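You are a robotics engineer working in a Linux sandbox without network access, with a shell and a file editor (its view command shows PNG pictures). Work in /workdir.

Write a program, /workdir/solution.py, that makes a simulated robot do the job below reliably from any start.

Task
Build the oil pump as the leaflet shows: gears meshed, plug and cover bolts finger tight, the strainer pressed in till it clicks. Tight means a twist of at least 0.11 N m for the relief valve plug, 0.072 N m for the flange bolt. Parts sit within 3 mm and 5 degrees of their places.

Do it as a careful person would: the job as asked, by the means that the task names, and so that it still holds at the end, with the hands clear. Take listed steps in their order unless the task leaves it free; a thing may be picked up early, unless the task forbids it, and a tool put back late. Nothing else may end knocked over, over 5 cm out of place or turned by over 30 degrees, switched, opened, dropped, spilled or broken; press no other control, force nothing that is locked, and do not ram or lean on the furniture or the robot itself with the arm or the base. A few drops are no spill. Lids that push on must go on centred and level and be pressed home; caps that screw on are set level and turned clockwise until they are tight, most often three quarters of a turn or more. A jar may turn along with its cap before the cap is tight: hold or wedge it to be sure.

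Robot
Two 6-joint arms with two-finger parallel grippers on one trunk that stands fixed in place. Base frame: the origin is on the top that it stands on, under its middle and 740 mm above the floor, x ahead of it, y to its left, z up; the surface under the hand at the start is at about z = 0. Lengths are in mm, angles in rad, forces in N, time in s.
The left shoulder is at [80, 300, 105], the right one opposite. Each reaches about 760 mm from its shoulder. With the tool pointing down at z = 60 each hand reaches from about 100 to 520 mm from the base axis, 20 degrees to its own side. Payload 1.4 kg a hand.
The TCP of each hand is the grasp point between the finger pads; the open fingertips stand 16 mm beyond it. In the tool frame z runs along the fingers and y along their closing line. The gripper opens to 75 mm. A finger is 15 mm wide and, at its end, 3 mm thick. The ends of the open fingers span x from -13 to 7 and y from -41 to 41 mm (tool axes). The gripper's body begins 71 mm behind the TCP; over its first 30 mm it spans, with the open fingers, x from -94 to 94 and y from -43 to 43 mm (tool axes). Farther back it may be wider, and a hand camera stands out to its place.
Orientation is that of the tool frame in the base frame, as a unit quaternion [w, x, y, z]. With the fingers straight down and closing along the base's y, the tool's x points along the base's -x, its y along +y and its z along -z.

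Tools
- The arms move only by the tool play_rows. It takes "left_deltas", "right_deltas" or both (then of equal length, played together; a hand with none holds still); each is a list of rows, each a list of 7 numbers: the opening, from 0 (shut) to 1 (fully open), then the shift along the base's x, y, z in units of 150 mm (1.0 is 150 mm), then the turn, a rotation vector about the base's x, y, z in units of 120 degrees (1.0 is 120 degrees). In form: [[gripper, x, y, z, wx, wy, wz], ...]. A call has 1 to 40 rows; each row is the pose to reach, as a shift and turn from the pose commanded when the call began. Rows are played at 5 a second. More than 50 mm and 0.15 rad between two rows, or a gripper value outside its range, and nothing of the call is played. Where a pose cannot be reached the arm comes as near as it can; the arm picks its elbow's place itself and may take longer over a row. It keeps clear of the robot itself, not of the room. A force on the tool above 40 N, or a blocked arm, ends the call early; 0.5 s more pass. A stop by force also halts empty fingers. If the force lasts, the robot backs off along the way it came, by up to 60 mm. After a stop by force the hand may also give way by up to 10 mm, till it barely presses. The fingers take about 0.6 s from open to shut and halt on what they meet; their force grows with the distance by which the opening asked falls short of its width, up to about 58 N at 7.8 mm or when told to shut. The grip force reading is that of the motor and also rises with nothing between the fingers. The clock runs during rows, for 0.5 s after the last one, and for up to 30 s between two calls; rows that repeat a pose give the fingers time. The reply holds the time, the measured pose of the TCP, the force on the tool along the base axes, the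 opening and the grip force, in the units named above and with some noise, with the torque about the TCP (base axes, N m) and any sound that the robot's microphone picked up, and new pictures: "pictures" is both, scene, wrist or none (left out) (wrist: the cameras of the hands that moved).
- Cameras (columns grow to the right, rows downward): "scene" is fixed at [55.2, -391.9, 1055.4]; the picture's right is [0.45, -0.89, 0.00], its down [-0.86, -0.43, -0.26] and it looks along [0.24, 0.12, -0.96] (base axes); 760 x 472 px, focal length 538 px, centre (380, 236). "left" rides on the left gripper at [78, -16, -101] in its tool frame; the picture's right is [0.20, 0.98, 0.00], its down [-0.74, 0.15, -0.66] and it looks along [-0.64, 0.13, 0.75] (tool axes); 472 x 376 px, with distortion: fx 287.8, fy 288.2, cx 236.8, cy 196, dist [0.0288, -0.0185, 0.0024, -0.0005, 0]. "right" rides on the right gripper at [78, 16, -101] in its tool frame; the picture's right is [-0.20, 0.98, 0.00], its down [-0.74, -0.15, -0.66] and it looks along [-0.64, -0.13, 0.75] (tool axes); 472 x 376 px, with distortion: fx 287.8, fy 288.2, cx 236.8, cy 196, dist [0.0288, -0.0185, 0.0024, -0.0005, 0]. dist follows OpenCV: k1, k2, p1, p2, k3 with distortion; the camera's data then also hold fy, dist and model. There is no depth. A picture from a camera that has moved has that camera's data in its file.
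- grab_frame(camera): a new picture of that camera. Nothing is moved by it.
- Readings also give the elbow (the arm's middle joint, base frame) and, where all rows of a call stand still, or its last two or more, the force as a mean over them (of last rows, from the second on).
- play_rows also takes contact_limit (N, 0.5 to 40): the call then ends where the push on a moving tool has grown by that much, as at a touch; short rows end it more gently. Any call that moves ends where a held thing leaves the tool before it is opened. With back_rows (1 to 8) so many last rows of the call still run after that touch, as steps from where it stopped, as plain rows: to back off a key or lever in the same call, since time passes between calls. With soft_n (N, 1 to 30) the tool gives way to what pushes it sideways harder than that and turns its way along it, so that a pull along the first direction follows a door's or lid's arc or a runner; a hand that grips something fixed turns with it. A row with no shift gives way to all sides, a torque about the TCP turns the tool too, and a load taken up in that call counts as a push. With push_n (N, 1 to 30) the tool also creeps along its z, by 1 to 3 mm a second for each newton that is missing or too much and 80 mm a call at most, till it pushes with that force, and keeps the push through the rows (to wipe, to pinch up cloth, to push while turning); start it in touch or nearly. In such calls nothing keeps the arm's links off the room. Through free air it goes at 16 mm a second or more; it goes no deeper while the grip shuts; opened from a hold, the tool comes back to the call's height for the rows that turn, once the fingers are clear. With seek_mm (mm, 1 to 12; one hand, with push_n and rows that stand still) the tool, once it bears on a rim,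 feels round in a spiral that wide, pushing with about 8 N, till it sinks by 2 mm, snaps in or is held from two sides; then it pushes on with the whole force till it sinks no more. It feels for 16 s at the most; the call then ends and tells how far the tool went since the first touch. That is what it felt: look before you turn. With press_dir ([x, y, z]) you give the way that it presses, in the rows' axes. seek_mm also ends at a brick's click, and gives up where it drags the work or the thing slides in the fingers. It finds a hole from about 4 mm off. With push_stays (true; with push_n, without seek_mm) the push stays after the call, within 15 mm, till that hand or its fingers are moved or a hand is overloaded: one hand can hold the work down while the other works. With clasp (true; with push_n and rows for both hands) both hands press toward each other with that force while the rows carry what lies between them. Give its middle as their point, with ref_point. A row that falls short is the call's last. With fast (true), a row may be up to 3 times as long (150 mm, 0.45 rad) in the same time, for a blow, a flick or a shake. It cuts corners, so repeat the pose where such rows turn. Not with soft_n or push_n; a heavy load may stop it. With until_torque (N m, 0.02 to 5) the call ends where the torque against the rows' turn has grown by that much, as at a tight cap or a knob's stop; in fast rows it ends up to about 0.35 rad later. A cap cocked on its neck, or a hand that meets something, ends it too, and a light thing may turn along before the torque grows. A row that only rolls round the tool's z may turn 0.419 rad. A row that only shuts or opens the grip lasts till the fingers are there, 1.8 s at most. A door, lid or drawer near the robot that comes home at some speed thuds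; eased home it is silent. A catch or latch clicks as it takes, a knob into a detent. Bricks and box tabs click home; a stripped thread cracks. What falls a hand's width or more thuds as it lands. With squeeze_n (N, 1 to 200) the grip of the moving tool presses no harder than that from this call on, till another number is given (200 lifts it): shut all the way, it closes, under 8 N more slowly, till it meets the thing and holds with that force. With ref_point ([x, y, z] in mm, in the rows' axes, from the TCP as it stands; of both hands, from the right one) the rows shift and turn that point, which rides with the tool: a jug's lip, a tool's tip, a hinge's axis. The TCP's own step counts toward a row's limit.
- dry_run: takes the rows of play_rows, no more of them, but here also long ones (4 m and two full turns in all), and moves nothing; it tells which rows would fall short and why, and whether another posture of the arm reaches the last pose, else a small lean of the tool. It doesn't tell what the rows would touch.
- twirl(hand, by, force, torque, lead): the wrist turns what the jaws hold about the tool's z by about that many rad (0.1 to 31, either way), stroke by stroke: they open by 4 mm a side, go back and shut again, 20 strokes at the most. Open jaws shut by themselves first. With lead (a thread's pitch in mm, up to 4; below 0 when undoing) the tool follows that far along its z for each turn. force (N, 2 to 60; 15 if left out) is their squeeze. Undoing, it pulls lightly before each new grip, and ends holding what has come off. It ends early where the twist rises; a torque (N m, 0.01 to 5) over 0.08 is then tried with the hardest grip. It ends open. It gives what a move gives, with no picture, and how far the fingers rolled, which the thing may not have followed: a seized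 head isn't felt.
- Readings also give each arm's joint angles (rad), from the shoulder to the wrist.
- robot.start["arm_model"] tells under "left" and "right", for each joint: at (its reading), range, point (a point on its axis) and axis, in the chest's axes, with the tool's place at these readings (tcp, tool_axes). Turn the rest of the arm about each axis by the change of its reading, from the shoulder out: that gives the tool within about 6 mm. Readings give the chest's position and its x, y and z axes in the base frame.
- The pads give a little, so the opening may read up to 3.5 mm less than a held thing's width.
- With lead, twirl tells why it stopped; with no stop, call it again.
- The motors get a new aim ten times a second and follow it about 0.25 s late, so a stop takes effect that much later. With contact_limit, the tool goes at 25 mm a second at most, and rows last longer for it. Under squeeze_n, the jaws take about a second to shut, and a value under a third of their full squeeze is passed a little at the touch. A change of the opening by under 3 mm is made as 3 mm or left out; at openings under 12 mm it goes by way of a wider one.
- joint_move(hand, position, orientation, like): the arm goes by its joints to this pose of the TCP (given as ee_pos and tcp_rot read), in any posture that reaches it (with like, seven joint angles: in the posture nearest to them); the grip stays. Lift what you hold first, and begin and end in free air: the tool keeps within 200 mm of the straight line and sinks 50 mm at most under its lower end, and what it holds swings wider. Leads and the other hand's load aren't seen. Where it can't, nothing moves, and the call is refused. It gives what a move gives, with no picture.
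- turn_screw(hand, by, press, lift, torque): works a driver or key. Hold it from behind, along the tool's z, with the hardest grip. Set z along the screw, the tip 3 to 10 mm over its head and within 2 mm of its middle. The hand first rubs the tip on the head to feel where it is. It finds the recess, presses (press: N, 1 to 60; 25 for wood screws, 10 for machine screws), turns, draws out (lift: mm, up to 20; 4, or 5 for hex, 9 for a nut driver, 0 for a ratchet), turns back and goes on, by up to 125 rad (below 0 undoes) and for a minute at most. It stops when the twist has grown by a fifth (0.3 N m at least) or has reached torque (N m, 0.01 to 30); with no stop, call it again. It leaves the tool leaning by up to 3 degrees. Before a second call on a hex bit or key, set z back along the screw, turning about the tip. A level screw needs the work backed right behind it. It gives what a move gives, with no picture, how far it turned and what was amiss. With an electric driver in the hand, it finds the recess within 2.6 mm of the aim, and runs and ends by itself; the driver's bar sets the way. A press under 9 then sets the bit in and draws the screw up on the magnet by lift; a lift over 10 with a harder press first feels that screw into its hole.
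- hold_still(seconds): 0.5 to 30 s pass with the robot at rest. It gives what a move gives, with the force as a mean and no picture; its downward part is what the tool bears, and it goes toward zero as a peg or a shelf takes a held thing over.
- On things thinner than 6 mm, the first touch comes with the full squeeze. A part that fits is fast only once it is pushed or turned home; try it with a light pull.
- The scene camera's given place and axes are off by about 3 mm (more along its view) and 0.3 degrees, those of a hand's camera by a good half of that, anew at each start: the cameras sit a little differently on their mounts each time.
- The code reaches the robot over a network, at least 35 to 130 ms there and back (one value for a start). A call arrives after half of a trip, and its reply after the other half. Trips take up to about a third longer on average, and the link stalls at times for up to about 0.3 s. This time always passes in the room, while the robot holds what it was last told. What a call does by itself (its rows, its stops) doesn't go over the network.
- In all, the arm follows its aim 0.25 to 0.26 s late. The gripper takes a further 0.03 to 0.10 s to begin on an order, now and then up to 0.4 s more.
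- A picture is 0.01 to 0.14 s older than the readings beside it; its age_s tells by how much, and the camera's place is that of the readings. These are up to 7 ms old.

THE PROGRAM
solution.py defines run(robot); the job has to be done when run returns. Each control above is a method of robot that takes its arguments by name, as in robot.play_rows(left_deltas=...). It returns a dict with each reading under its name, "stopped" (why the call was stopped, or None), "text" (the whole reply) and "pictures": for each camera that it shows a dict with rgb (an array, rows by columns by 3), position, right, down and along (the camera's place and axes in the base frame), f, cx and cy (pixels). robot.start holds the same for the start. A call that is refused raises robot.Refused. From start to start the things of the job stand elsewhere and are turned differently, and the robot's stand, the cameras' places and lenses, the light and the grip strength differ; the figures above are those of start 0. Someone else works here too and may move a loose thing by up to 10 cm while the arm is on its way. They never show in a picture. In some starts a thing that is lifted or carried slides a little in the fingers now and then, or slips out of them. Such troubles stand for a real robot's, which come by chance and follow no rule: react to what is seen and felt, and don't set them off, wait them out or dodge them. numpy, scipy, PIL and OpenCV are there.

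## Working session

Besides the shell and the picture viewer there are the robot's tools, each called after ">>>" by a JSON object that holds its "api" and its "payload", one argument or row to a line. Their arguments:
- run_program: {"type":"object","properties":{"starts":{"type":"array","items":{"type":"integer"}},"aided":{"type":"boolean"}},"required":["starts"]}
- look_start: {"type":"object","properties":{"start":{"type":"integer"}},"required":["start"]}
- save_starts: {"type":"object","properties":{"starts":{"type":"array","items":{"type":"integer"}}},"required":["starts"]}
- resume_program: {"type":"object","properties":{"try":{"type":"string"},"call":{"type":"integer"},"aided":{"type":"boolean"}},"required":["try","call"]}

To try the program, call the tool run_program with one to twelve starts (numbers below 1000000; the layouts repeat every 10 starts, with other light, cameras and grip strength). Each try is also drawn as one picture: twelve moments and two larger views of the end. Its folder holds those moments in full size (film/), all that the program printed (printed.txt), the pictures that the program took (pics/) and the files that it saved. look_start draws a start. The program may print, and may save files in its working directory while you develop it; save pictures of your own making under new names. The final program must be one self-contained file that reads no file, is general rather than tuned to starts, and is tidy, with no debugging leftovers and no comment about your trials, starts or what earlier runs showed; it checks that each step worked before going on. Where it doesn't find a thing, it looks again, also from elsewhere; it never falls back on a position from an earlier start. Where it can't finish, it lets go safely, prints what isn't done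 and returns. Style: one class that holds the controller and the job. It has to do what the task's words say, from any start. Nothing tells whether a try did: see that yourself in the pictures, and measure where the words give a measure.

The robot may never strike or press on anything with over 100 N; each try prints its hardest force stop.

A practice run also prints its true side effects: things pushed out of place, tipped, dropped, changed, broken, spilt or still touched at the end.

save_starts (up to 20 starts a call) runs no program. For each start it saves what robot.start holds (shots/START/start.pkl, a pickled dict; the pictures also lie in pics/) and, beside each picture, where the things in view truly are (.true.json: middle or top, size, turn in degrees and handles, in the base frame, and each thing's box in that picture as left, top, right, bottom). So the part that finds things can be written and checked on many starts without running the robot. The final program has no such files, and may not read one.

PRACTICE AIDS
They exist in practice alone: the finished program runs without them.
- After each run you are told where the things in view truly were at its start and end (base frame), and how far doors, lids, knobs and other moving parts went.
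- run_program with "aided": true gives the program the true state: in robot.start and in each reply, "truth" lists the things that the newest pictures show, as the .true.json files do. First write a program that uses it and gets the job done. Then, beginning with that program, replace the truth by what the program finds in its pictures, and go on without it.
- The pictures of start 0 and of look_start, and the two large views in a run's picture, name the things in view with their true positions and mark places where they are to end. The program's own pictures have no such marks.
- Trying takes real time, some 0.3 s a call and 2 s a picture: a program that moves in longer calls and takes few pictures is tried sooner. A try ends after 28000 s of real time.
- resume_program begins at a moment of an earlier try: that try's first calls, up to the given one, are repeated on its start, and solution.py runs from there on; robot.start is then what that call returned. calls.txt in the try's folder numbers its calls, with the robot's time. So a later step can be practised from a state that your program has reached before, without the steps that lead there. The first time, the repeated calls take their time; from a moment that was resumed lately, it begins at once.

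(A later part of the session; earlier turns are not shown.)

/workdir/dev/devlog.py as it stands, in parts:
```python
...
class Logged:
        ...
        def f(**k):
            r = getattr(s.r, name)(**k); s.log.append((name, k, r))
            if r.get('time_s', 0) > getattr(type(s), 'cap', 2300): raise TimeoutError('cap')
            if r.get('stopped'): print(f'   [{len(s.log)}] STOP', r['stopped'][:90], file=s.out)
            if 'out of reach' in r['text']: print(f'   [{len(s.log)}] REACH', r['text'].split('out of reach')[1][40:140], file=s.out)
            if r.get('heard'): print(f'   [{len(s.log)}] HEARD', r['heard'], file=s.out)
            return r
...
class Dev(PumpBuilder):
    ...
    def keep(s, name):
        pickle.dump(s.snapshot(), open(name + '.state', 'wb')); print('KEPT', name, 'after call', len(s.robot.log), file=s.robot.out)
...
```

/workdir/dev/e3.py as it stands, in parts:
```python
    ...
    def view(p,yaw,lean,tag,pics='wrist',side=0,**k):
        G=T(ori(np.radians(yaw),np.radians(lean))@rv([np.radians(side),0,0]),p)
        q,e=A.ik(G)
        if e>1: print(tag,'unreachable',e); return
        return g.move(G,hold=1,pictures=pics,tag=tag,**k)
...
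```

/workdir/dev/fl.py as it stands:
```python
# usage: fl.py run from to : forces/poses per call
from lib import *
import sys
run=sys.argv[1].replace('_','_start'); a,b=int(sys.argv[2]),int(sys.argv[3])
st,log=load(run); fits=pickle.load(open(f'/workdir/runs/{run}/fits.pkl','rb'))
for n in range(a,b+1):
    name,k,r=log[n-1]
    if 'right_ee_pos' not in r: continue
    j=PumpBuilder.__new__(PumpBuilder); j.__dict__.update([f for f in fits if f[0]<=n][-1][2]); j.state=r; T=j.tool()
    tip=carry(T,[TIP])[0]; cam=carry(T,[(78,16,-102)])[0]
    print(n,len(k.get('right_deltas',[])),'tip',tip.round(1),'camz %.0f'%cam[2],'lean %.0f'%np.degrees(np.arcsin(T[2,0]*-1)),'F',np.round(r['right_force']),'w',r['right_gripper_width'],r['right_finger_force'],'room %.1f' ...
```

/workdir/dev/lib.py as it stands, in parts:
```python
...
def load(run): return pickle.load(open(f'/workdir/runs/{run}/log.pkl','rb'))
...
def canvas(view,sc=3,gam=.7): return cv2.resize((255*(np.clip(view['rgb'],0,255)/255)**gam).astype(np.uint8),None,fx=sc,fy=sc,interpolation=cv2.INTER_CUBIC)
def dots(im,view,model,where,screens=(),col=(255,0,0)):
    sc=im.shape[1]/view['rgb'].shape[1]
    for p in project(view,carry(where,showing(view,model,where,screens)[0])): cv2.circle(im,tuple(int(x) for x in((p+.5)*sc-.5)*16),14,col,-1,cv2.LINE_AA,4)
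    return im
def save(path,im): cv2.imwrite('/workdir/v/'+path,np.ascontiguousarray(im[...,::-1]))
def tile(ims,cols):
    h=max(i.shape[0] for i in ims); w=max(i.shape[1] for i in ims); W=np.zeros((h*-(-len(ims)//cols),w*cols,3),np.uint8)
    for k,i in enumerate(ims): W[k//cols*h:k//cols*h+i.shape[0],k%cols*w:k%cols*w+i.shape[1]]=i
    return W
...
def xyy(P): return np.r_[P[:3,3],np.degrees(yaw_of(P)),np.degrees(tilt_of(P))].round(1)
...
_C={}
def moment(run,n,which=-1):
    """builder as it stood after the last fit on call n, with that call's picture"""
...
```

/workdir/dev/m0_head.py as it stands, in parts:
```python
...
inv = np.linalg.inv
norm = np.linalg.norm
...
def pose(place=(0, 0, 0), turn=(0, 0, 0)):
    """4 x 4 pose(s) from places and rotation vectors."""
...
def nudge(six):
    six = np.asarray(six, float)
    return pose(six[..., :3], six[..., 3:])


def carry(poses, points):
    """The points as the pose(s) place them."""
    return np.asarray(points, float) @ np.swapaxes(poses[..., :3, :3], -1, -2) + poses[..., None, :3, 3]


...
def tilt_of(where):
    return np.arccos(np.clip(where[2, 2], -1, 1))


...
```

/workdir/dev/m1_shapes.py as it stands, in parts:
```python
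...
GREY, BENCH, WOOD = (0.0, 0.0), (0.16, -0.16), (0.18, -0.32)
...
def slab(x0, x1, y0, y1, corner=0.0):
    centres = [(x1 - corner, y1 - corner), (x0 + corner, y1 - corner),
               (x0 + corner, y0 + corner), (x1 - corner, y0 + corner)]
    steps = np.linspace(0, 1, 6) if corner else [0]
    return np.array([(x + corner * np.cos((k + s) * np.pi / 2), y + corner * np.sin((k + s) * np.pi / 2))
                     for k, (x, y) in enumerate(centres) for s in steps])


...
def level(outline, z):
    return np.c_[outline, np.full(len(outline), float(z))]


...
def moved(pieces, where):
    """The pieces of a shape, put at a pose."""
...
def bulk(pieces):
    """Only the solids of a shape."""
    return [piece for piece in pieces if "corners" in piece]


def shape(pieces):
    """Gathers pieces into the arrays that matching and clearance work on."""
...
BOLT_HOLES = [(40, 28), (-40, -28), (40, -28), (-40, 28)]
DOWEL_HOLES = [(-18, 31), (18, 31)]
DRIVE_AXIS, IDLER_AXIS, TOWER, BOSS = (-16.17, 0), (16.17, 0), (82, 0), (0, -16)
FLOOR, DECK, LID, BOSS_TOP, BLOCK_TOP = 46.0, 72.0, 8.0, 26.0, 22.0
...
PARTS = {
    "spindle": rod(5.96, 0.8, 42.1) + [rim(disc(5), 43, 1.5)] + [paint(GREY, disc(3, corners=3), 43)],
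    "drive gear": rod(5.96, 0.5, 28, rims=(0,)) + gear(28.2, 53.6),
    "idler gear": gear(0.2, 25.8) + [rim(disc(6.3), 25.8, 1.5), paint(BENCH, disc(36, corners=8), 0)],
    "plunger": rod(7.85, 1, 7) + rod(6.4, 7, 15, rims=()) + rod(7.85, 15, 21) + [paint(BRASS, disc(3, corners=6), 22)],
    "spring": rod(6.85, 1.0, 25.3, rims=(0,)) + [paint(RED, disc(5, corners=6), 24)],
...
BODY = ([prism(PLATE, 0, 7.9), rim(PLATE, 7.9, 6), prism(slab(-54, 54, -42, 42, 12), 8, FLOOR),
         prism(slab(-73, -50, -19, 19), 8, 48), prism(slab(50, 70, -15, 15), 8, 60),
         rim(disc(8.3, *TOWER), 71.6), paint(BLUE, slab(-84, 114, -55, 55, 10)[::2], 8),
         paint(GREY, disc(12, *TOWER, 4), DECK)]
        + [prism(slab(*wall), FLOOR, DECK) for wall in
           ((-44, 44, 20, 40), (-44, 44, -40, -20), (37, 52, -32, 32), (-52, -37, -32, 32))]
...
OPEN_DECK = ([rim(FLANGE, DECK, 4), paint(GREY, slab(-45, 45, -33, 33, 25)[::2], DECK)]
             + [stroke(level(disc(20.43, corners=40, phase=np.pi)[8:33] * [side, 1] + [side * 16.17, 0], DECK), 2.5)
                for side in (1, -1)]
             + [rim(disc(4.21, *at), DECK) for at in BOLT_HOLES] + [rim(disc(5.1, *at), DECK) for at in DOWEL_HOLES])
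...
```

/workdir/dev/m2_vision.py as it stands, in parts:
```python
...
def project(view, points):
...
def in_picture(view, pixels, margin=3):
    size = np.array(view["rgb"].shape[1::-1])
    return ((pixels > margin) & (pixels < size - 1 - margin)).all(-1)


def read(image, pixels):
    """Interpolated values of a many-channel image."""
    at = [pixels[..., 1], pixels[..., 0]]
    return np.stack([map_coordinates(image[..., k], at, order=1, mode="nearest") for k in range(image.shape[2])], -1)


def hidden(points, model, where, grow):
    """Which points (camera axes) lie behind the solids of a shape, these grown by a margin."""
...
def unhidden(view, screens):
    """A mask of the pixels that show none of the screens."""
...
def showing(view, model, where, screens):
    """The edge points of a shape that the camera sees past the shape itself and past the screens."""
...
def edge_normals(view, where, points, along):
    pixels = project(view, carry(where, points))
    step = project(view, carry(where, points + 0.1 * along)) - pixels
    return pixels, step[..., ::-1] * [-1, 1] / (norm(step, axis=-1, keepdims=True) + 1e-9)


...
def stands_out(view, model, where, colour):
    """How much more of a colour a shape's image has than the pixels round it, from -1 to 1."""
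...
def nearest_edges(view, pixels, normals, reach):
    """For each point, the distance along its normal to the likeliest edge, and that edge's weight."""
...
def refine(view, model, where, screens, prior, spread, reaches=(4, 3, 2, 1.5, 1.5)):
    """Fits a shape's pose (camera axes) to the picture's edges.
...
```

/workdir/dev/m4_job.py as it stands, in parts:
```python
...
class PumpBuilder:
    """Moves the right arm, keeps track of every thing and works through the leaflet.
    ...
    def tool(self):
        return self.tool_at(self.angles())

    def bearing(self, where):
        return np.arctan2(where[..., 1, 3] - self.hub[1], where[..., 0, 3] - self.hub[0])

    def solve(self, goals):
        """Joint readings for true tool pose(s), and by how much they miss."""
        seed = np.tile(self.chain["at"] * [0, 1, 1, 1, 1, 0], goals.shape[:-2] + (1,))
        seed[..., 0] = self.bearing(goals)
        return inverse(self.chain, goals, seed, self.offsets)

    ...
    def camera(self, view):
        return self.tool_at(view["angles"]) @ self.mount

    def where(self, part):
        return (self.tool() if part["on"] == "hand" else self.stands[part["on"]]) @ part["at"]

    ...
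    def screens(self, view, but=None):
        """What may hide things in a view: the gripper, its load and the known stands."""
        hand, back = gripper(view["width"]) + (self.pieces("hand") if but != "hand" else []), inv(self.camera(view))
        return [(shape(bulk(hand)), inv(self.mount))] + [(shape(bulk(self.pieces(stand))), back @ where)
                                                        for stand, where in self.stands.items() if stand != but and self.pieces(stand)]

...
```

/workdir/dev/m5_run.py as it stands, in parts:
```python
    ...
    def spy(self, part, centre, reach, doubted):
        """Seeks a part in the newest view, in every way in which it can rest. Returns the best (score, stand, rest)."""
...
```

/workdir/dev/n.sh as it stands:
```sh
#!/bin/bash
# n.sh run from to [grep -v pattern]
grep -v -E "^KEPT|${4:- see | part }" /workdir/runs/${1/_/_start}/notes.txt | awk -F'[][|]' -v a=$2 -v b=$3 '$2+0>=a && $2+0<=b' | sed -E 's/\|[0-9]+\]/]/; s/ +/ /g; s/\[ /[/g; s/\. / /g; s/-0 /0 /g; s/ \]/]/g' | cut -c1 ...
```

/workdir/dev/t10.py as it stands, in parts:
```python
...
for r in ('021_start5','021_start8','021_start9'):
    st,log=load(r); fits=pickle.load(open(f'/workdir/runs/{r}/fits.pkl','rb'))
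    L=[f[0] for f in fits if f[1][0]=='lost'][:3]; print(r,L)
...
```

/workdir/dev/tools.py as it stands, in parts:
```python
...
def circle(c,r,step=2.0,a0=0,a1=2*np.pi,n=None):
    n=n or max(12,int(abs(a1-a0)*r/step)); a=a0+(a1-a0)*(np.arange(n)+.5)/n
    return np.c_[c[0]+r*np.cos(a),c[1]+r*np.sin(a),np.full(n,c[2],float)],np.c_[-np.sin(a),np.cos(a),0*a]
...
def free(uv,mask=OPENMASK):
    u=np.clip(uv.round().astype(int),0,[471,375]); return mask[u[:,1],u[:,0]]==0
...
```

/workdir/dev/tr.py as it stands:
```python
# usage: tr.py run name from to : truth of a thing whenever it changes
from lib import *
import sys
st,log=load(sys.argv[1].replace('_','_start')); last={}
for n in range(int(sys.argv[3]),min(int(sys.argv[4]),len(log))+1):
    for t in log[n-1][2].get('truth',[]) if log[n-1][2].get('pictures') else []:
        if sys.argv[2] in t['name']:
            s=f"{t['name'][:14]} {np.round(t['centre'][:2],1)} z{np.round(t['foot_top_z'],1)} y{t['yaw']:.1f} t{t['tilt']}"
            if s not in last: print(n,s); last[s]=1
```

View /workdir/v/a.png

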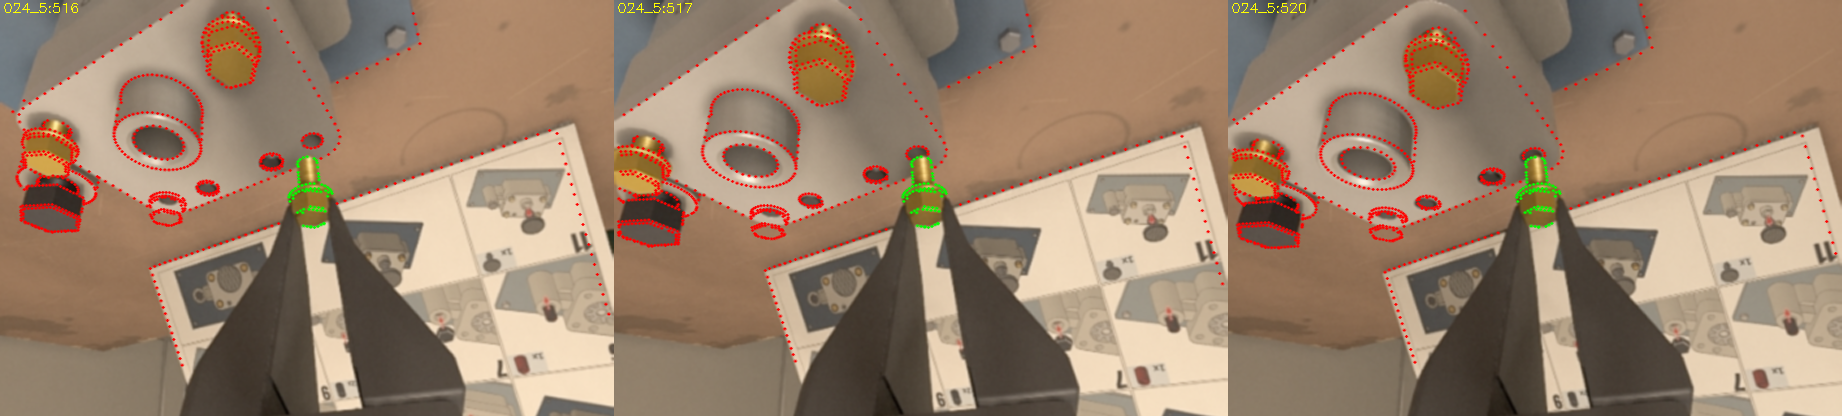

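```bash
cd /workdir/dev; ./n.sh 024_1 551 562 | cut -c1-120;  ./n.sh 024_4 393 425 | grep -v "spied [0-9]* 0.[0-4]" | cut -c1-120; cat fit2.py; cat t11.py
```

```text
[551] DROPPED [517.7 -278.1 87.1]
[551] TROUBLE the strainer is lost
[554] spied 0 0.73 [527.6 -86.7 -2.6 -166.4 71] T[537, -88] z[-29, 67] y135 t71
[555] closer 1.02 [529.9 -85.1 -2.9 -167.4 71] T[537, -88] z[-29, 67] y135 t71
[556] grip strainer -45.00 0 12 26.93 2.06 71.00
 [393] HEARD thud
[393] DROPPED [424.7 -224.8 109.3]
[393] TROUBLE the strainer is lost
[398] spied 2 0.99 [550.3 -121.5 -3.8 -11 180] T[551, -125] z[0, 70] y-7 t180
[399] closer 1.05 [548.6 -119.3 -2.6 -4.7 180] T[551, -125] z[0, 70] y-7 t180
[400] grip strainer -140.00 0 23 38.19 2.14 110.00
[409] shut 54.60 51.20 [0.4 1 -1.2 -0.2 -0.8 0.6] T[551, -124] z[0, 70] y-7 t180
[411] SLID? 0.53 0.50
[412] SLID? 0.52 0.61
[418] spied 0 0.71 [181.2 27.1 -0.5 -22.2 71] T[180, 22] z[-26, 62] y20 t72
[419] closer 0.55 [179.3 24.8 -0.5 -21.3 71] T[180, 22] z[-26, 62] y20 t72
[422] spied 3 0.73 [183 25.6 -1.6 -21.8 71] T[180, 22] z[-26, 62] y20 t72
[423] closer 0.56 [177.8 26.2 -0.4 -20.3 71] T[180, 22] z[-26, 62] y20 t72
[424] spied 4 0.86 [181.2 23.9 -2 -23.2 71] T[180, 22] z[-26, 62] y20 t72
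[425] closer 0.54 [178 26.4 -1.5 -21 71] T[180, 22] z[-26, 62] y20 t72
from lib import *
import sys
def cone(r0,r1,z0,z1):
    return [hull(np.r_[level(disc(r0,corners=16),z0),level(disc(r1,corners=16),z1)])]
def bpin(r,lo,hi,b): return rod(r,lo+b,hi-b)+[rim(disc(r-b),z,1.5) for z in (lo,hi)]
def blunt(r,lo,hi,b): return rod(r,lo+b,hi-b)
M={'plunger':([7.85,0.7,7.3,6.0,14.7],lambda r,b,a,w,c: rod(r,b,a)+rod(w,a,c,rims=())+rod(r,c,22-b)),
 'spring':([6.85,1.0,25.2,4.7,25.3],lambda r,a,b,h,z: rod(r,a,b)+[rim(disc(h),z,1.5)]),
 'dowel':([5,0.8,19.2,4.2],lambda r,a,b,t: rod(r,a,b)+[rim(disc(t),20,1.5)]),
 'spindle':([5.96,0.8,42.1,5.1],lambda r,a,b,t: rod(r,a,b)+[rim(disc(t),43,1.5)]),
 'strainer':([7.9,.5,11.5,14.3,18,28.5,61,69,25.6,54],lambda r,f,c,c0,c1,R,h0,h1,m,n: rod(r,f,c0,rims=(0,))+rod(c,c0,c1)+rod(r,c1,n,rims=(1,))+cone(r,R,n,h0)+rod(R,h0,h1)+[rim(disc(m),70)])}
kind=sys.argv[1]; D=[]
for run in ['023_start1','023_start6','021_start3','021_start4','021_start6','021_start20','021_start7']:
    fits=pickle.load(open(f'/workdir/runs/{run}/fits.pkl','rb')); N=sorted({f[0] for f in fits if len(f[1])>2 and f[1][1]==kind and f[1][0] in('part','see') and f[1][2]>.3})
    for n in N[::1+len(N)//(24 if run=='023_start1' else 4)]:
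        j=moment(run,n); P=[p for p in j.parts if p['kind']==kind and p['on'] in ('hand',kind)]
        if P: p=P[0]; D.append((j.view,inv(j.camera(j.view))@j.where(p),j.screens(j.view,p['on']),p['on']))
def score(pieces,update=False):
    m=shape(pieces); S=[]
    for k,(v,W,sc,on) in enumerate(D):
        f,s,c=refine(v,m,W,sc,W,[1,1,1,.02,.02,.001],(2,1.5,1.5)); 
        pts,al=showing(v,m,f,sc); px,nm=edge_normals(v,f,pts,al); g,w=nearest_edges(v,px,nm,1.5); S.append((s,np.mean(np.minimum(2*w,1)*np.exp(-g*g/.5)) if len(g) else 0,on=='hand'))
    S=np.array(S); return S[:,1].mean(),S[S[:,2]>0,0].mean(),S[S[:,2]==0,0].mean() if (S[:,2]==0).any() else 0
x,f=M[kind]; x=np.array(x,float); print(kind,len(D),'old',np.round(score(PARTS[kind]),3)); best=score(f(*x)); print(np.round(best,3))
for step in (.8,.4,.2):
    for i in range(len(x)):
        for d in (step,-step):
            while True:
                y=x.copy(); y[i]+=d; s=score(f(*y))
                if s[0]>best[0]+.001: x,best=y,s
                else: break
print(x,np.round(best,3))
from lib import *
import time
np.set_printoptions(precision=0); ims=[]
for r,kind,L in (('021_start5','plunger',[69,70,71]),('021_start9','drive gear',[39,40,41])):
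    for n in L:
        j=moment(r,n); j.body=shape(MAST + [prism(disc(66, *j.hub * [1, side], 16), 0, 165) for side in (1, -1)])
        p=[p for p in j.parts if p['kind']==kind and p['on']=='pump'][-1]; p.update(on=None,at=j.tool()); t=time.time()
        C=j.clues(kind); sp=j.likely_spots(kind,C,p['at'][:3,3],np.inf)
        sc,st,rest=j.spy(p,p['at'][:3,3],np.inf,[])
        print(r,n,len(sp),'%.2f'%sc,st is not None and (xyy(st),round(np.degrees(tilt_of(rest)))),'%.1fs'%(time.time()-t),[(t['centre'],t['tilt'],t['yaw']) for t in j.state['truth'] if kind[:4] in t['name']][:1])
        im=canvas(j.view,1); dots(im,j.view,shape(PARTS[kind]),inv(j.camera(j.view))@st@rest,(),(0,255,255))
        for k,q in enumerate(project(j.view,carry(inv(j.camera(j.view)),np.array(sp)+[0,0,12]))): cv2.putText(im,str(k),tuple(int(x) for x in q),0,.35,(255,255,0))
        ims+=[im[:260]]
save('a.png',tile(ims,3))
```

```bash
cd /workdir/dev; ./n.sh 024_1 562 600 | grep -v "spied [0-9]* 0.[0-4]" | cut -c1-120 | head -14; cat > t14.py <<'E'
# re-run spy on logged views: t14.py kind run:call,...
from lib import *
import sys,time
kind=sys.argv[1]; ims=[]
for a in sys.argv[2:]:
    r,N=a.split(':')
    for n in map(int,N.split(',')):
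        j=moment(r.replace('_','_start'),n); j.shunned=[]
        p=[p for p in j.parts if p['kind']==kind and p['on'] in (None,kind)][-1]; 
        if p['on']: p.update(on=None,at=j.where(p)); j.stands.pop(kind,None)
        t=time.time(); sc,st,rest=j.spy(p,p['at'][:3,3],np.inf,[])
        print(r,n,'%.2f'%sc,st is not None and (xyy(st),round(np.degrees(tilt_of(rest)))),'%.1fs'%(time.time()-t),sorted([(t['centre'],t['tilt'],t['yaw']) for t in j.state['truth'] if {'bolt':'flange'}.get(kind,kind[:4]) in t['name']],key=lambda t:norm(t[0][:2]-st[:2,3]) if st is not None else 0)[:1])
        im=canvas(j.view,1)
        if st is not None: dots(im,j.view,shape(PARTS[kind]),inv(j.camera(j.view))@st@rest,(),(0,255,255))
        ims+=[im[:260]]
save('a.png',tile(ims,3))
E
python3 t14.py strainer 024_4:418,419,424 024_1:554,555
```

```text
[566] shut 55.70 56.40 [1.5 0.6 -0.5 -0.3 -0.1 -0.4] T[537, -88] z[-29, 67] y135 t71
[574] spied 0 1.03 [287.1 -440 -4.6 -121.3 71] T[297, -435] z[-28, 65] y-170 t71
[575] closer 0.73 [286.8 -439.1 -3.3 -120.6 71] T[297, -435] z[-28, 65] y-170 t71
[577] spied 2 0.52 [270.7 -196.9 -1.5 45.2 71] T[297, -435] z[-28, 65] y-170 t71
[592] TROUBLE the strainer is not to be found
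[595] spied 0 1.04 [286.5 -440.6 -4.8 -121.7 71] T[297, -435] z[-28, 65] y-170 t71
[596] closer 0.75 [286.9 -439 -3.2 -121 71] T[297, -435] z[-28, 65] y-170 t71
[598] spied 2 0.76 [287.8 -438.8 -2.3 -121.4 71] T[297, -435] z[-28, 65] y-170 t71
[599] closer 0.71 [286.9 -439 -3.2 -120.8 71] T[297, -435] z[-28, 65] y-170 t71
[600] spied 3 1.03 [287.1 -442.3 -4.4 -120 71] T[297, -435] z[-28, 65] y-170 t71
024_4 418 0.71 (array([181.2,  27.1,  -0.5, -22.2,   0.4]), 71) 5.4s [([180.0, 22.0, 18.0], 72, 20.0)]
024_4 419 0.56 (array([179.3,  24.9,  -0.5, -21.2,   0.4]), 71) 5.0s [([180.0, 22.0, 18.0], 72, 20.0)]
024_4 424 0.87 (array([181.2,  24.3,  -2.2, -23.1,   0.1]), 71) 4.9s [([180.0, 22.0, 18.0], 72, 20.0)]
024_1 554 0.73 (array([ 527.6,  -86.7,   -2.6, -166.4,    0.6]), 71) 2.6s [([537.0, -88.0, 19.0], 71, 135.0)]
024_1 555 1.02 (array([ 529.9,  -85.1,   -2.9, -167.4,    0.6]), 71) 3.4s [([537.0, -88.0, 19.0], 71, 135.0)]
```

View /workdir/v/a.png

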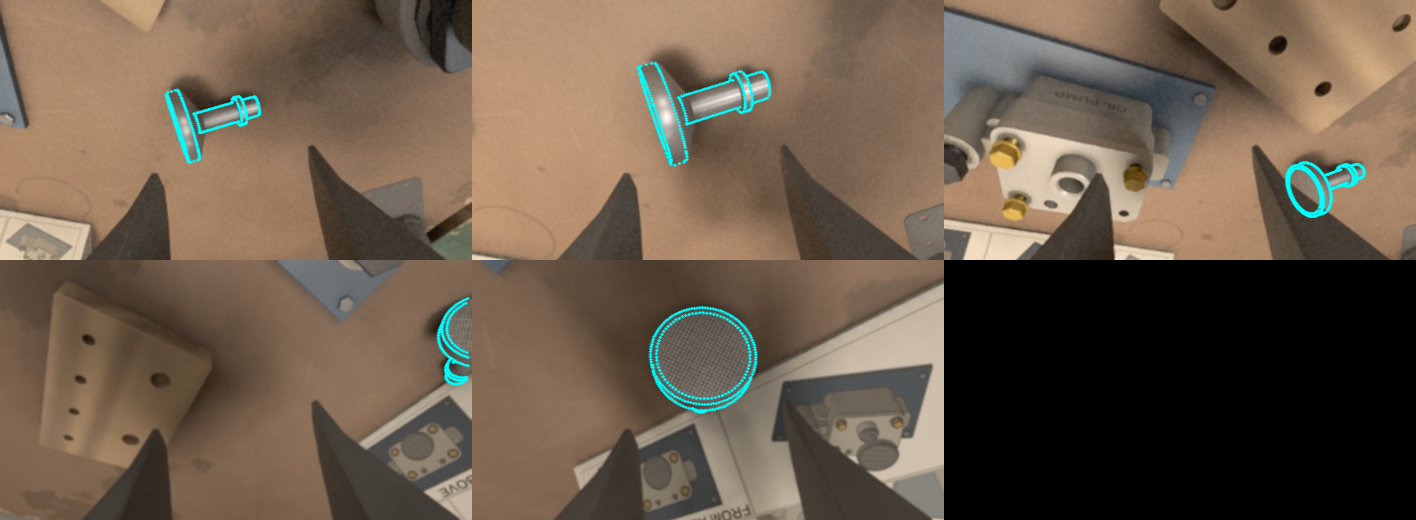

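```bash
cd /workdir/dev; cat > t15.py <<'E'
from lib import *
ims=[]
for r,n in (('024_start4',419),('024_start1',575)):
    j=moment(r,n); p=[p for p in j.parts if p['kind']=='strainer'][0]; sc,st,rest=j.spy(p,p['at'][:3,3],np.inf,[])
    W=inv(j.camera(j.view))@st@rest; m=shape(PARTS['strainer']); c=project(j.view,carry(W,[(0,0,40)]))[0]*5
    im=canvas(j.view,5); a=im.copy(); pts,al=showing(j.view,m,W,[]); px,nm=edge_normals(j.view,W,pts,al); g,w=nearest_edges(j.view,px,nm,1.5)
    for q,ok in zip(px,np.minimum(2*w,1)*(abs(g)<.8)): cv2.circle(im,tuple(int(x) for x in (q+.5)*5-.5),2,(0,255,0) if ok>.5 else (255,0,0),-1)
    print(sc,stands_out(j.view,m,W,GREY))
    for i in (a,im): ims.append(i[max(0,int(c[1])-330):int(c[1])+330,int(c[0])-380:int(c[0])+380])
save('a.png',tile(ims,2))
E
python3 t15.py
```

```text
0.5595426227374135 -0.09640320314089157
0.7259930528744213 0.33142739029913165
```

View /workdir/v/a.png

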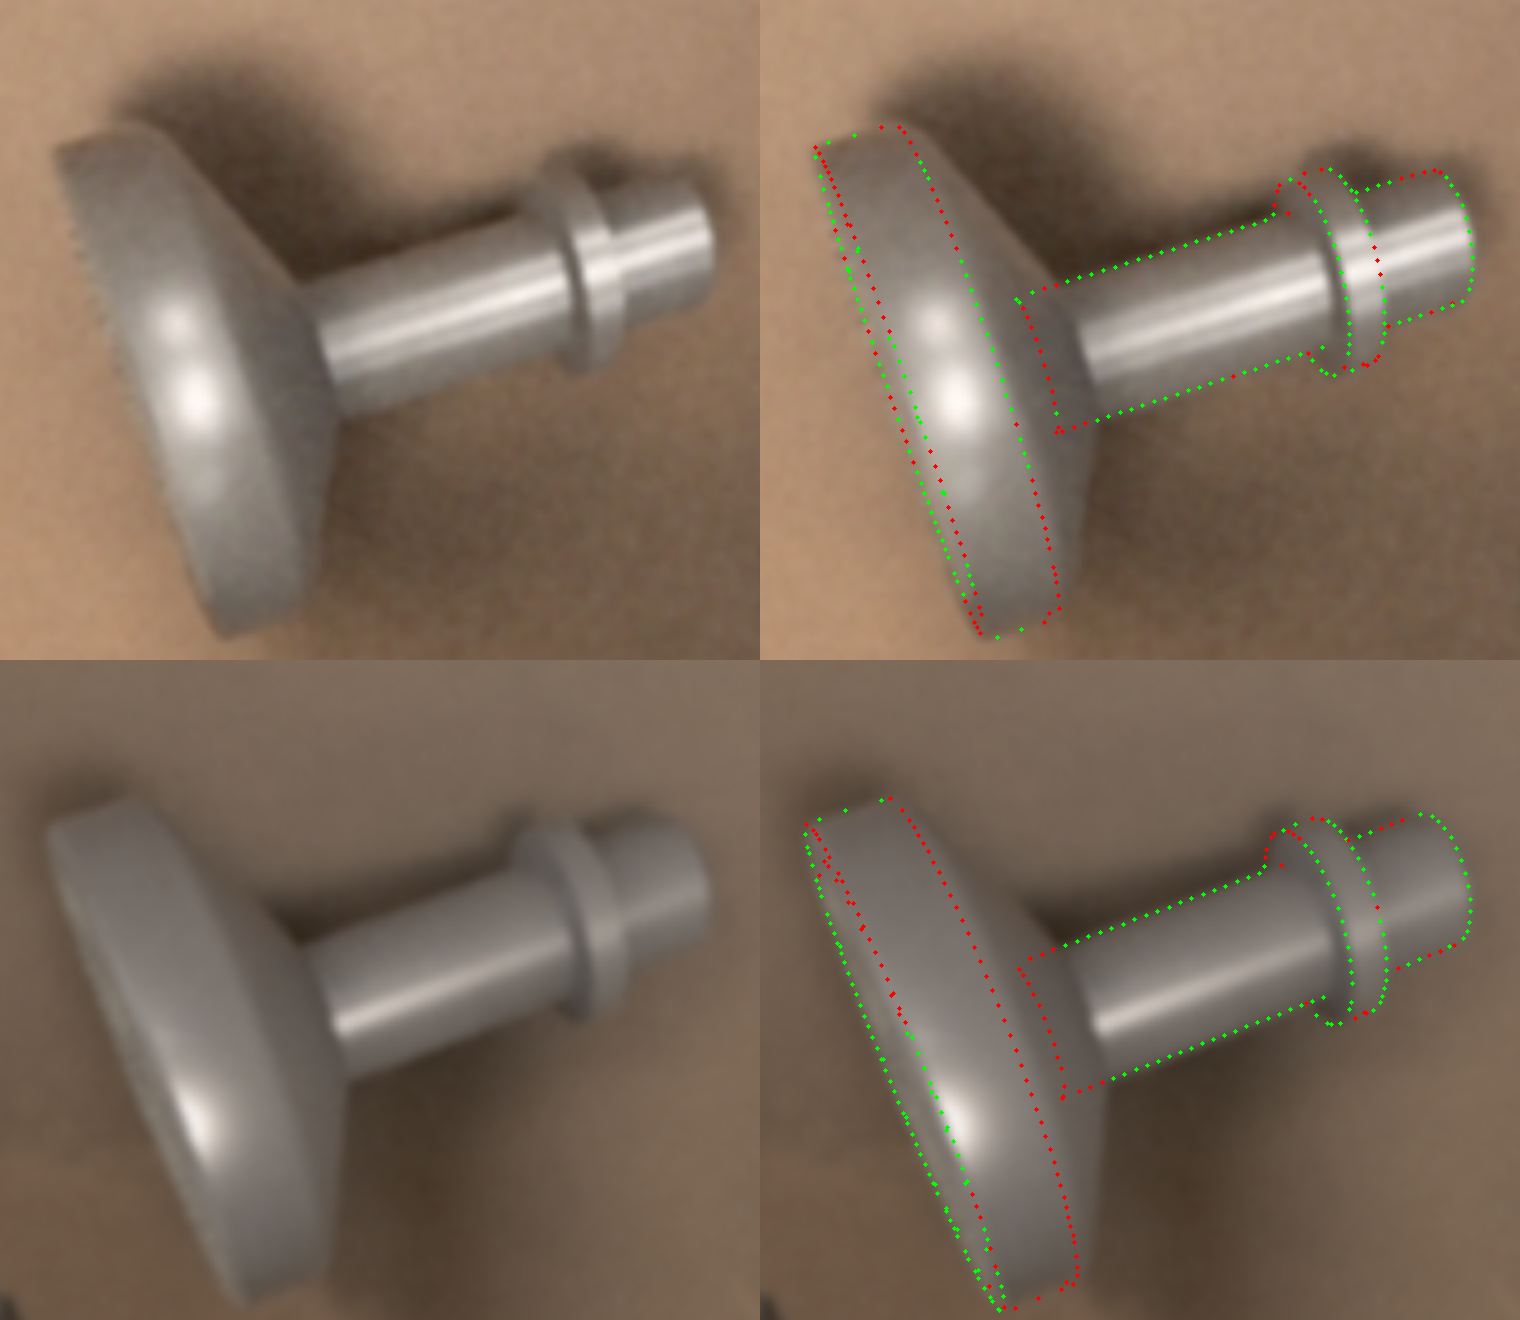

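```bash
cd /workdir/dev; cat > t16.py <<'E'
from lib import *
np.set_printoptions(precision=2)
for s in range(1,9):
    r=f'024_start{s}'; out=[]
    for n in (3,12,13,30,31):
        j=moment(r,max(n,17)) ; break
    st,log,fits=_C[r] if False else (load(r)+(0,))
    B=[];G=[]
    for n in range(17,60):
        if not log[n-1][2].get('pictures'): continue
        j=moment(r,n); v=j.view; free=unhidden(v,j.screens(v))>0; free[200:]=False
        if free.sum()>20000: B.append(np.median(v['colours'][free],axis=0))
        W=inv(j.camera(v))@j.stands['pump']; px=project(v,carry(W,level(slab(-45,45,-33,33,25),DECK))); ok=in_picture(v,px)&~hidden(carry(W,level(slab(-45,45,-33,33,25),DECK)),*j.screens(v)[0],2)
        if ok.sum()>8: G.append(np.median(read(v['colours'],px[ok]),axis=0))
    print(s,'white',j.white,'bench',np.median(B,0),np.std(B,0),'deck',np.median(G,0),np.std(G,0))
E
python3 t16.py
```

```text
1 white [ 0.14 -0.15] bench [ 0.15 -0.13] [0.02 0.02] deck [-0.03 -0.01] [0.   0.01]
2 white [ 0.1  -0.07] bench [ 0.13 -0.14] [0.01 0.02] deck [-0.05 -0.  ] [0. 0.]
3 white [ 0.13 -0.22] bench [ 0.14 -0.1 ] [0.01 0.01] deck [-0.06  0.03] [0. 0.]
4 white [ 0.19 -0.22] bench [ 0.13 -0.12] [0.01 0.02] deck [-0.06  0.02] [0.   0.01]
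5 white [ 0.19 -0.22] bench [ 0.14 -0.12] [0.02 0.02] deck [-0.04  0.01] [0. 0.]
6 white [ 0.22 -0.2 ] bench [ 0.13 -0.12] [0.01 0.01] deck [-0.07  0.02] [0. 0.]
7 white [ 0.17 -0.19] bench [ 0.15 -0.12] [0.01 0.01] deck [-0.05  0.01] [0. 0.]
8 white [ 0.12 -0.1 ] bench [ 0.14 -0.13] [0.01 0.01] deck [-0.05  0.01] [0. 0.]
```

```bash
cd /workdir/dev; cat > t15.py <<'E'
from lib import *
np.set_printoptions(precision=2)
for r,n in (('024_start4',419),('024_start1',575)):
    j=moment(r,n); p=[p for p in j.parts if p['kind']=='strainer'][0]; sc,st,rest=j.spy(p,p['at'][:3,3],np.inf,[])
    W=inv(j.camera(j.view))@st@rest; m=shape(PARTS['strainer']); view=j.view
    inside = 1 - unhidden(view, [(m, W)]); around = cv2.dilate(inside, np.ones((7, 7))) > inside; inside = cv2.erode(inside, np.ones((7, 7))) > 0
    print([np.median(view["colours"][mask], axis=0) for mask in (inside, around)], j.white, np.median(view['colours'][225:265, 365:400], axis=(0, 1)), np.median(view['rgb'][225:265, 365:400], axis=(0, 1)))
E
python3 t15.py
```

```text
[array([-0.09,  0.11], dtype=float32), array([ 0.11, -0.08], dtype=float32)] [ 0.19 -0.22] [-0.02  0.02] [42.34 35.48 29.13]
[array([-0.05,  0.08], dtype=float32), array([ 0.1 , -0.09], dtype=float32)] [ 0.14 -0.15] [0. 0.] [39.4  34.15 29.24]
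```

```bash
cd /workdir/dev
cat > ba2.py <<'E'
from lib import *
np.set_printoptions(precision=2)
def out(P,c): 
    d=P[:,:2]-c; return np.c_[d/norm(d,axis=1)[:,None],0*P[:,0]]
X,Y,Z=np.eye(3)
def fields(P,cover):
    z=P[:,2]; plate=abs(z-7.9)<.01; F={}
    F['px1']=(plate&(P[:,0]>124))[:,None]*X; F['px0']=(plate&(P[:,0]<-94))[:,None]*X; F['py']=(plate&(abs(P[:,1])>64))[:,None]*Y*np.sign(P[:,1:2]); F['pz']=plate[:,None]*Z
    top=abs(z-80)<.01; hole=np.min([norm(P[:,:2]-h,axis=1) for h in BOLT_HOLES+DOWEL_HOLES],0)<5.5; boss=norm(P[:,:2]-BOSS,axis=1)<14.5
    edge=top&~hole&~boss
    F['cx']=edge[:,None]*X*np.sign(P[:,:1]); F['cy']=edge[:,None]*Y*np.sign(P[:,1:2]); F['cz']=edge[:,None]*Z
    F['lid']=(top&hole)[:,None]*Z
    F['bossz']=(boss&(z>96.5)&(norm(P[:,:2]-BOSS,axis=1)>12))[:,None]*Z; F['bossr']=(boss&(z>79)&(norm(P[:,:2]-BOSS,axis=1)>12))[:,None]*out(P,BOSS)
    F['borez']=(boss&(z>96.5)&(norm(P[:,:2]-BOSS,axis=1)<12))[:,None]*Z
    deck=(abs(z-72)<.01)&(abs(P[:,0])<53); e=deck&~hole&((abs(P[:,0])>39.6)|(abs(P[:,1])>27.6))
    F['dx']=e[:,None]*X*np.sign(P[:,:1]); F['dy']=e[:,None]*Y*np.sign(P[:,1:2]); F['dz']=e[:,None]*Z
    tw=(norm(P[:,:2]-TOWER,axis=1)<17)&(z>30)&(z<72); F['towx']=tw[:,None]*X; F['towz']=tw[:,None]*Z
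    return F
D=[]
for s in (6,7,8):
    r=f'024_start{s}'; fits=pickle.load(open(f'/workdir/runs/{r}/fits.pkl','rb')); N=sorted({f[0] for f in fits if f[1][:2]==('see','pump')})
    tops=[n for n in N if n>{6:289,7:282,8:348}[s]][::3]+[n for n in N if n<120][::2]
    for n in tops:
        j=moment(r,n); c=[p for p in j.parts if p['kind']=='cover'][0]; on=c['on']=='pump'
        W=inv(j.camera(j.view))@j.stands['pump']@(c['at']@pose([0,0,-DECK]) if on else np.eye(4))
        others=[q for p in j.parts if p['on']=='pump' and p is not c for q in bulk(moved(PARTS[p['kind']],p['at']))]
        m=shape(BODY+others+([q for q in moved(PARTS['cover'],pose([0,0,DECK])) if 'points' not in q or q['points'][0,2]>73] if on else OPEN_DECK))
        sc=j.screens(j.view,'pump'); W,sh,cn=refine(j.view,m,W,sc,W,[3,3,3,.03,.03,.03]); P,A=showing(j.view,m,W,sc); D.append((j.view,W,P,A,fields(P,on),on))
print(len(D)); K=list(D[0][4]); x=np.zeros(len(K)); probes=np.r_[np.zeros((1,6)),np.diag([1e-2]*3+[1e-4]*3)]
for it,reach in enumerate((4,3,3,2,2,1.5,1.5)):
    H=np.eye(len(K))*.3; b=-.3*x; keep=[]; S=[]
    for v,W,P,A,F,on in D:
        Q=P+sum(xk*F[k] for xk,k in zip(x,K)); px,nm=edge_normals(v,W@nudge(probes),Q,A)
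        J=((px[1:]-px[0])*nm[0]).sum(-1).T/probes[1:].sum(1); G=np.array([((project(v,carry(W,Q+.01*F[k]))-px[0])*nm[0]).sum(-1)/.01 for k in K]).T
        g,w=nearest_edges(v,px[0],nm[0],reach); S.append((np.mean(np.minimum(2*w,1)*(abs(g)<.8)),on)); w=w/(1+(g/(.3*reach))**2)
        JJ=np.linalg.inv(J.T*w@J+np.diag([.01]*3+[100]*3)); JG=J.T*w@G; Jg=J.T*w@g
        H+=G.T*w@G-JG.T@JJ@JG; b+=G.T*w@g-JG.T@JJ@Jg; keep.append((JJ,JG,Jg))
    dx=np.linalg.solve(H,b); x+=dx
    D=[(v,W@nudge(JJ@(Jg-JG@dx)),P,A,F,on) for (v,W,P,A,F,on),(JJ,JG,Jg) in zip(D,keep)]
    S=np.array(S); print(S[S[:,1]==1,0].mean().round(3),S[S[:,1]==0,0].mean().round(3))
print(dict(zip(K,x.round(2)))); print(np.sqrt(np.diag(np.linalg.inv(H)))*.6)
E
python3 ba2.py
```

```text
114
0.795 0.974
0.817 0.978
0.82 0.978
0.82 0.978
0.818 0.978
0.817 0.978
0.814 0.978
{'px1': np.float64(-0.16), 'px0': np.float64(-0.79), 'py': np.float64(0.12), 'pz': np.float64(-0.16), 'cx': np.float64(-0.03), 'cy': np.float64(0.01), 'cz': np.float64(0.27), 'lid': np.float64(0.24), 'bossz': np.float64(0.46), 'bossr': np.float64(-0.26), 'borez': np.float64(-0.11), 'dx': np.float64(0.02), 'dy': np.float64(0.01), 'dz': np.float64(-0.0), 'towx': np.float64(-0.11), 'towz': np.float64(-0.13)}
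[0.05 0.05 0.02 0.07 0.02 0.01 0.03 0.04 0.04 0.01 0.04 0.01 0.01 0.02 0.02 0.03]
```

```bash
cd /workdir/dev; cat > t17.py <<'E'
from lib import *
np.set_printoptions(precision=1)
rows=[]
for s in range(1,9):
    st,log=load(f'024_start{s}'); fits=pickle.load(open(f'/workdir/runs/024_start{s}/fits.pkl','rb')); R=[]
    for n,w,snap in fits:
        if w[0]=='see' and w[1] in ('pump','bolt block','parts block','cover') and w[2]>.7:
            c=[p for p in snap['parts'] if p['kind']=='cover'][0]
            if w[1]=='pump' and c['on']=='pump': continue
            j=PumpBuilder.__new__(PumpBuilder); j.__dict__.update(snap); j.state=log[n-1][2]
            if 'right_ee_pos' not in j.state: continue
            T=j.tool(); S=j.stands[w[1]]; p=carry(inv(S),[T[:3,3]])[0]; foot=carry(S,[np.r_[p[:2],0]])[0]
            b=j.bearing(T); u=np.array([np.cos(b),np.sin(b),0]); R.append((norm(T[:2,3]-j.hub),np.degrees(np.arcsin(T[:3,2]@u)),foot[2]-j.bench,np.degrees(S[:3,2]@u)))
    R=np.array(R); print(s,'bench %.1f'%j.bench,' '.join(f'r{a}: n{m.sum()} l{R[m,1].mean():.0f} z{R[m,2].mean():.1f}±{R[m,2].std():.1f} t{R[m,3].mean():.1f} |' for a in (100,200,300,380,460,540) for m in [(R[:,0]>=a)&(R[:,0]<{100:200,200:300,300:380,380:460,460:540,540:900}[a])] if m.any()))
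E
python3 t17.py
```

```text
1 bench -1.6 r100: n9 l-1 z-0.3±0.4 t0.0 | r200: n9 l0 z0.6±0.5 t-0.2 | r300: n55 l2 z0.4±0.4 t0.2 | r380: n3 l7 z0.3±0.3 t-0.2 | r460: n4 l16 z0.4±0.4 t-0.3 |
2 bench -1.9 r100: n8 l0 z-0.4±0.5 t-0.2 | r200: n10 l0 z0.5±0.6 t-0.3 | r300: n54 l6 z0.7±0.7 t0.0 | r380: n7 l10 z0.9±1.1 t-0.4 | r460: n2 l15 z1.2±0.9 t-0.2 | r540: n2 l30 z2.2±0.4 t-0.4 |
3 bench 0.3 r100: n10 l1 z0.8±0.8 t-0.5 | r200: n12 l1 z1.6±1.2 t-0.6 | r300: n36 l1 z0.5±0.8 t0.1 | r380: n3 l11 z0.2±0.8 t-0.1 | r460: n7 l18 z0.4±0.7 t-0.4 |
4 bench -1.6 r100: n12 l-1 z0.6±0.9 t-0.2 | r200: n6 l-0 z1.1±0.6 t-0.2 | r300: n79 l15 z0.0±0.6 t0.1 | r380: n13 l7 z-1.7±0.5 t0.1 | r460: n3 l20 z0.1±0.2 t-0.2 |
5 bench -1.4 r100: n8 l5 z-0.4±0.3 t-0.2 | r200: n10 l0 z0.2±0.5 t-0.2 | r300: n48 l5 z0.8±0.9 t0.0 | r380: n8 l8 z1.3±0.9 t-0.5 | r460: n9 l18 z1.9±0.5 t-0.5 |
6 bench -1.9 r100: n9 l5 z0.8±0.7 t-0.4 | r200: n9 l1 z1.1±0.5 t-0.2 | r300: n61 l4 z0.3±0.6 t0.0 | r380: n6 l6 z-1.4±0.8 t-0.2 | r460: n4 l24 z-0.4±1.0 t-0.3 |
7 bench -0.9 r200: n2 l8 z1.7±0.1 t-0.9 | r300: n70 l3 z0.9±1.4 t-0.1 | r380: n9 l7 z0.9±3.1 t-0.4 | r460: n1 l14 z-1.7±0.0 t-0.2 | r540: n3 l33 z1.6±0.6 t-0.4 |
8 bench -0.7 r200: n7 l3 z0.6±0.4 t-0.5 | r300: n77 l3 z0.4±0.6 t-0.0 | r380: n5 l10 z-0.3±0.7 t-0.4 | r460: n7 l22 z0.0±0.9 t-0.6 | r540: n5 l32 z1.6±0.7 t-0.5 |
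```

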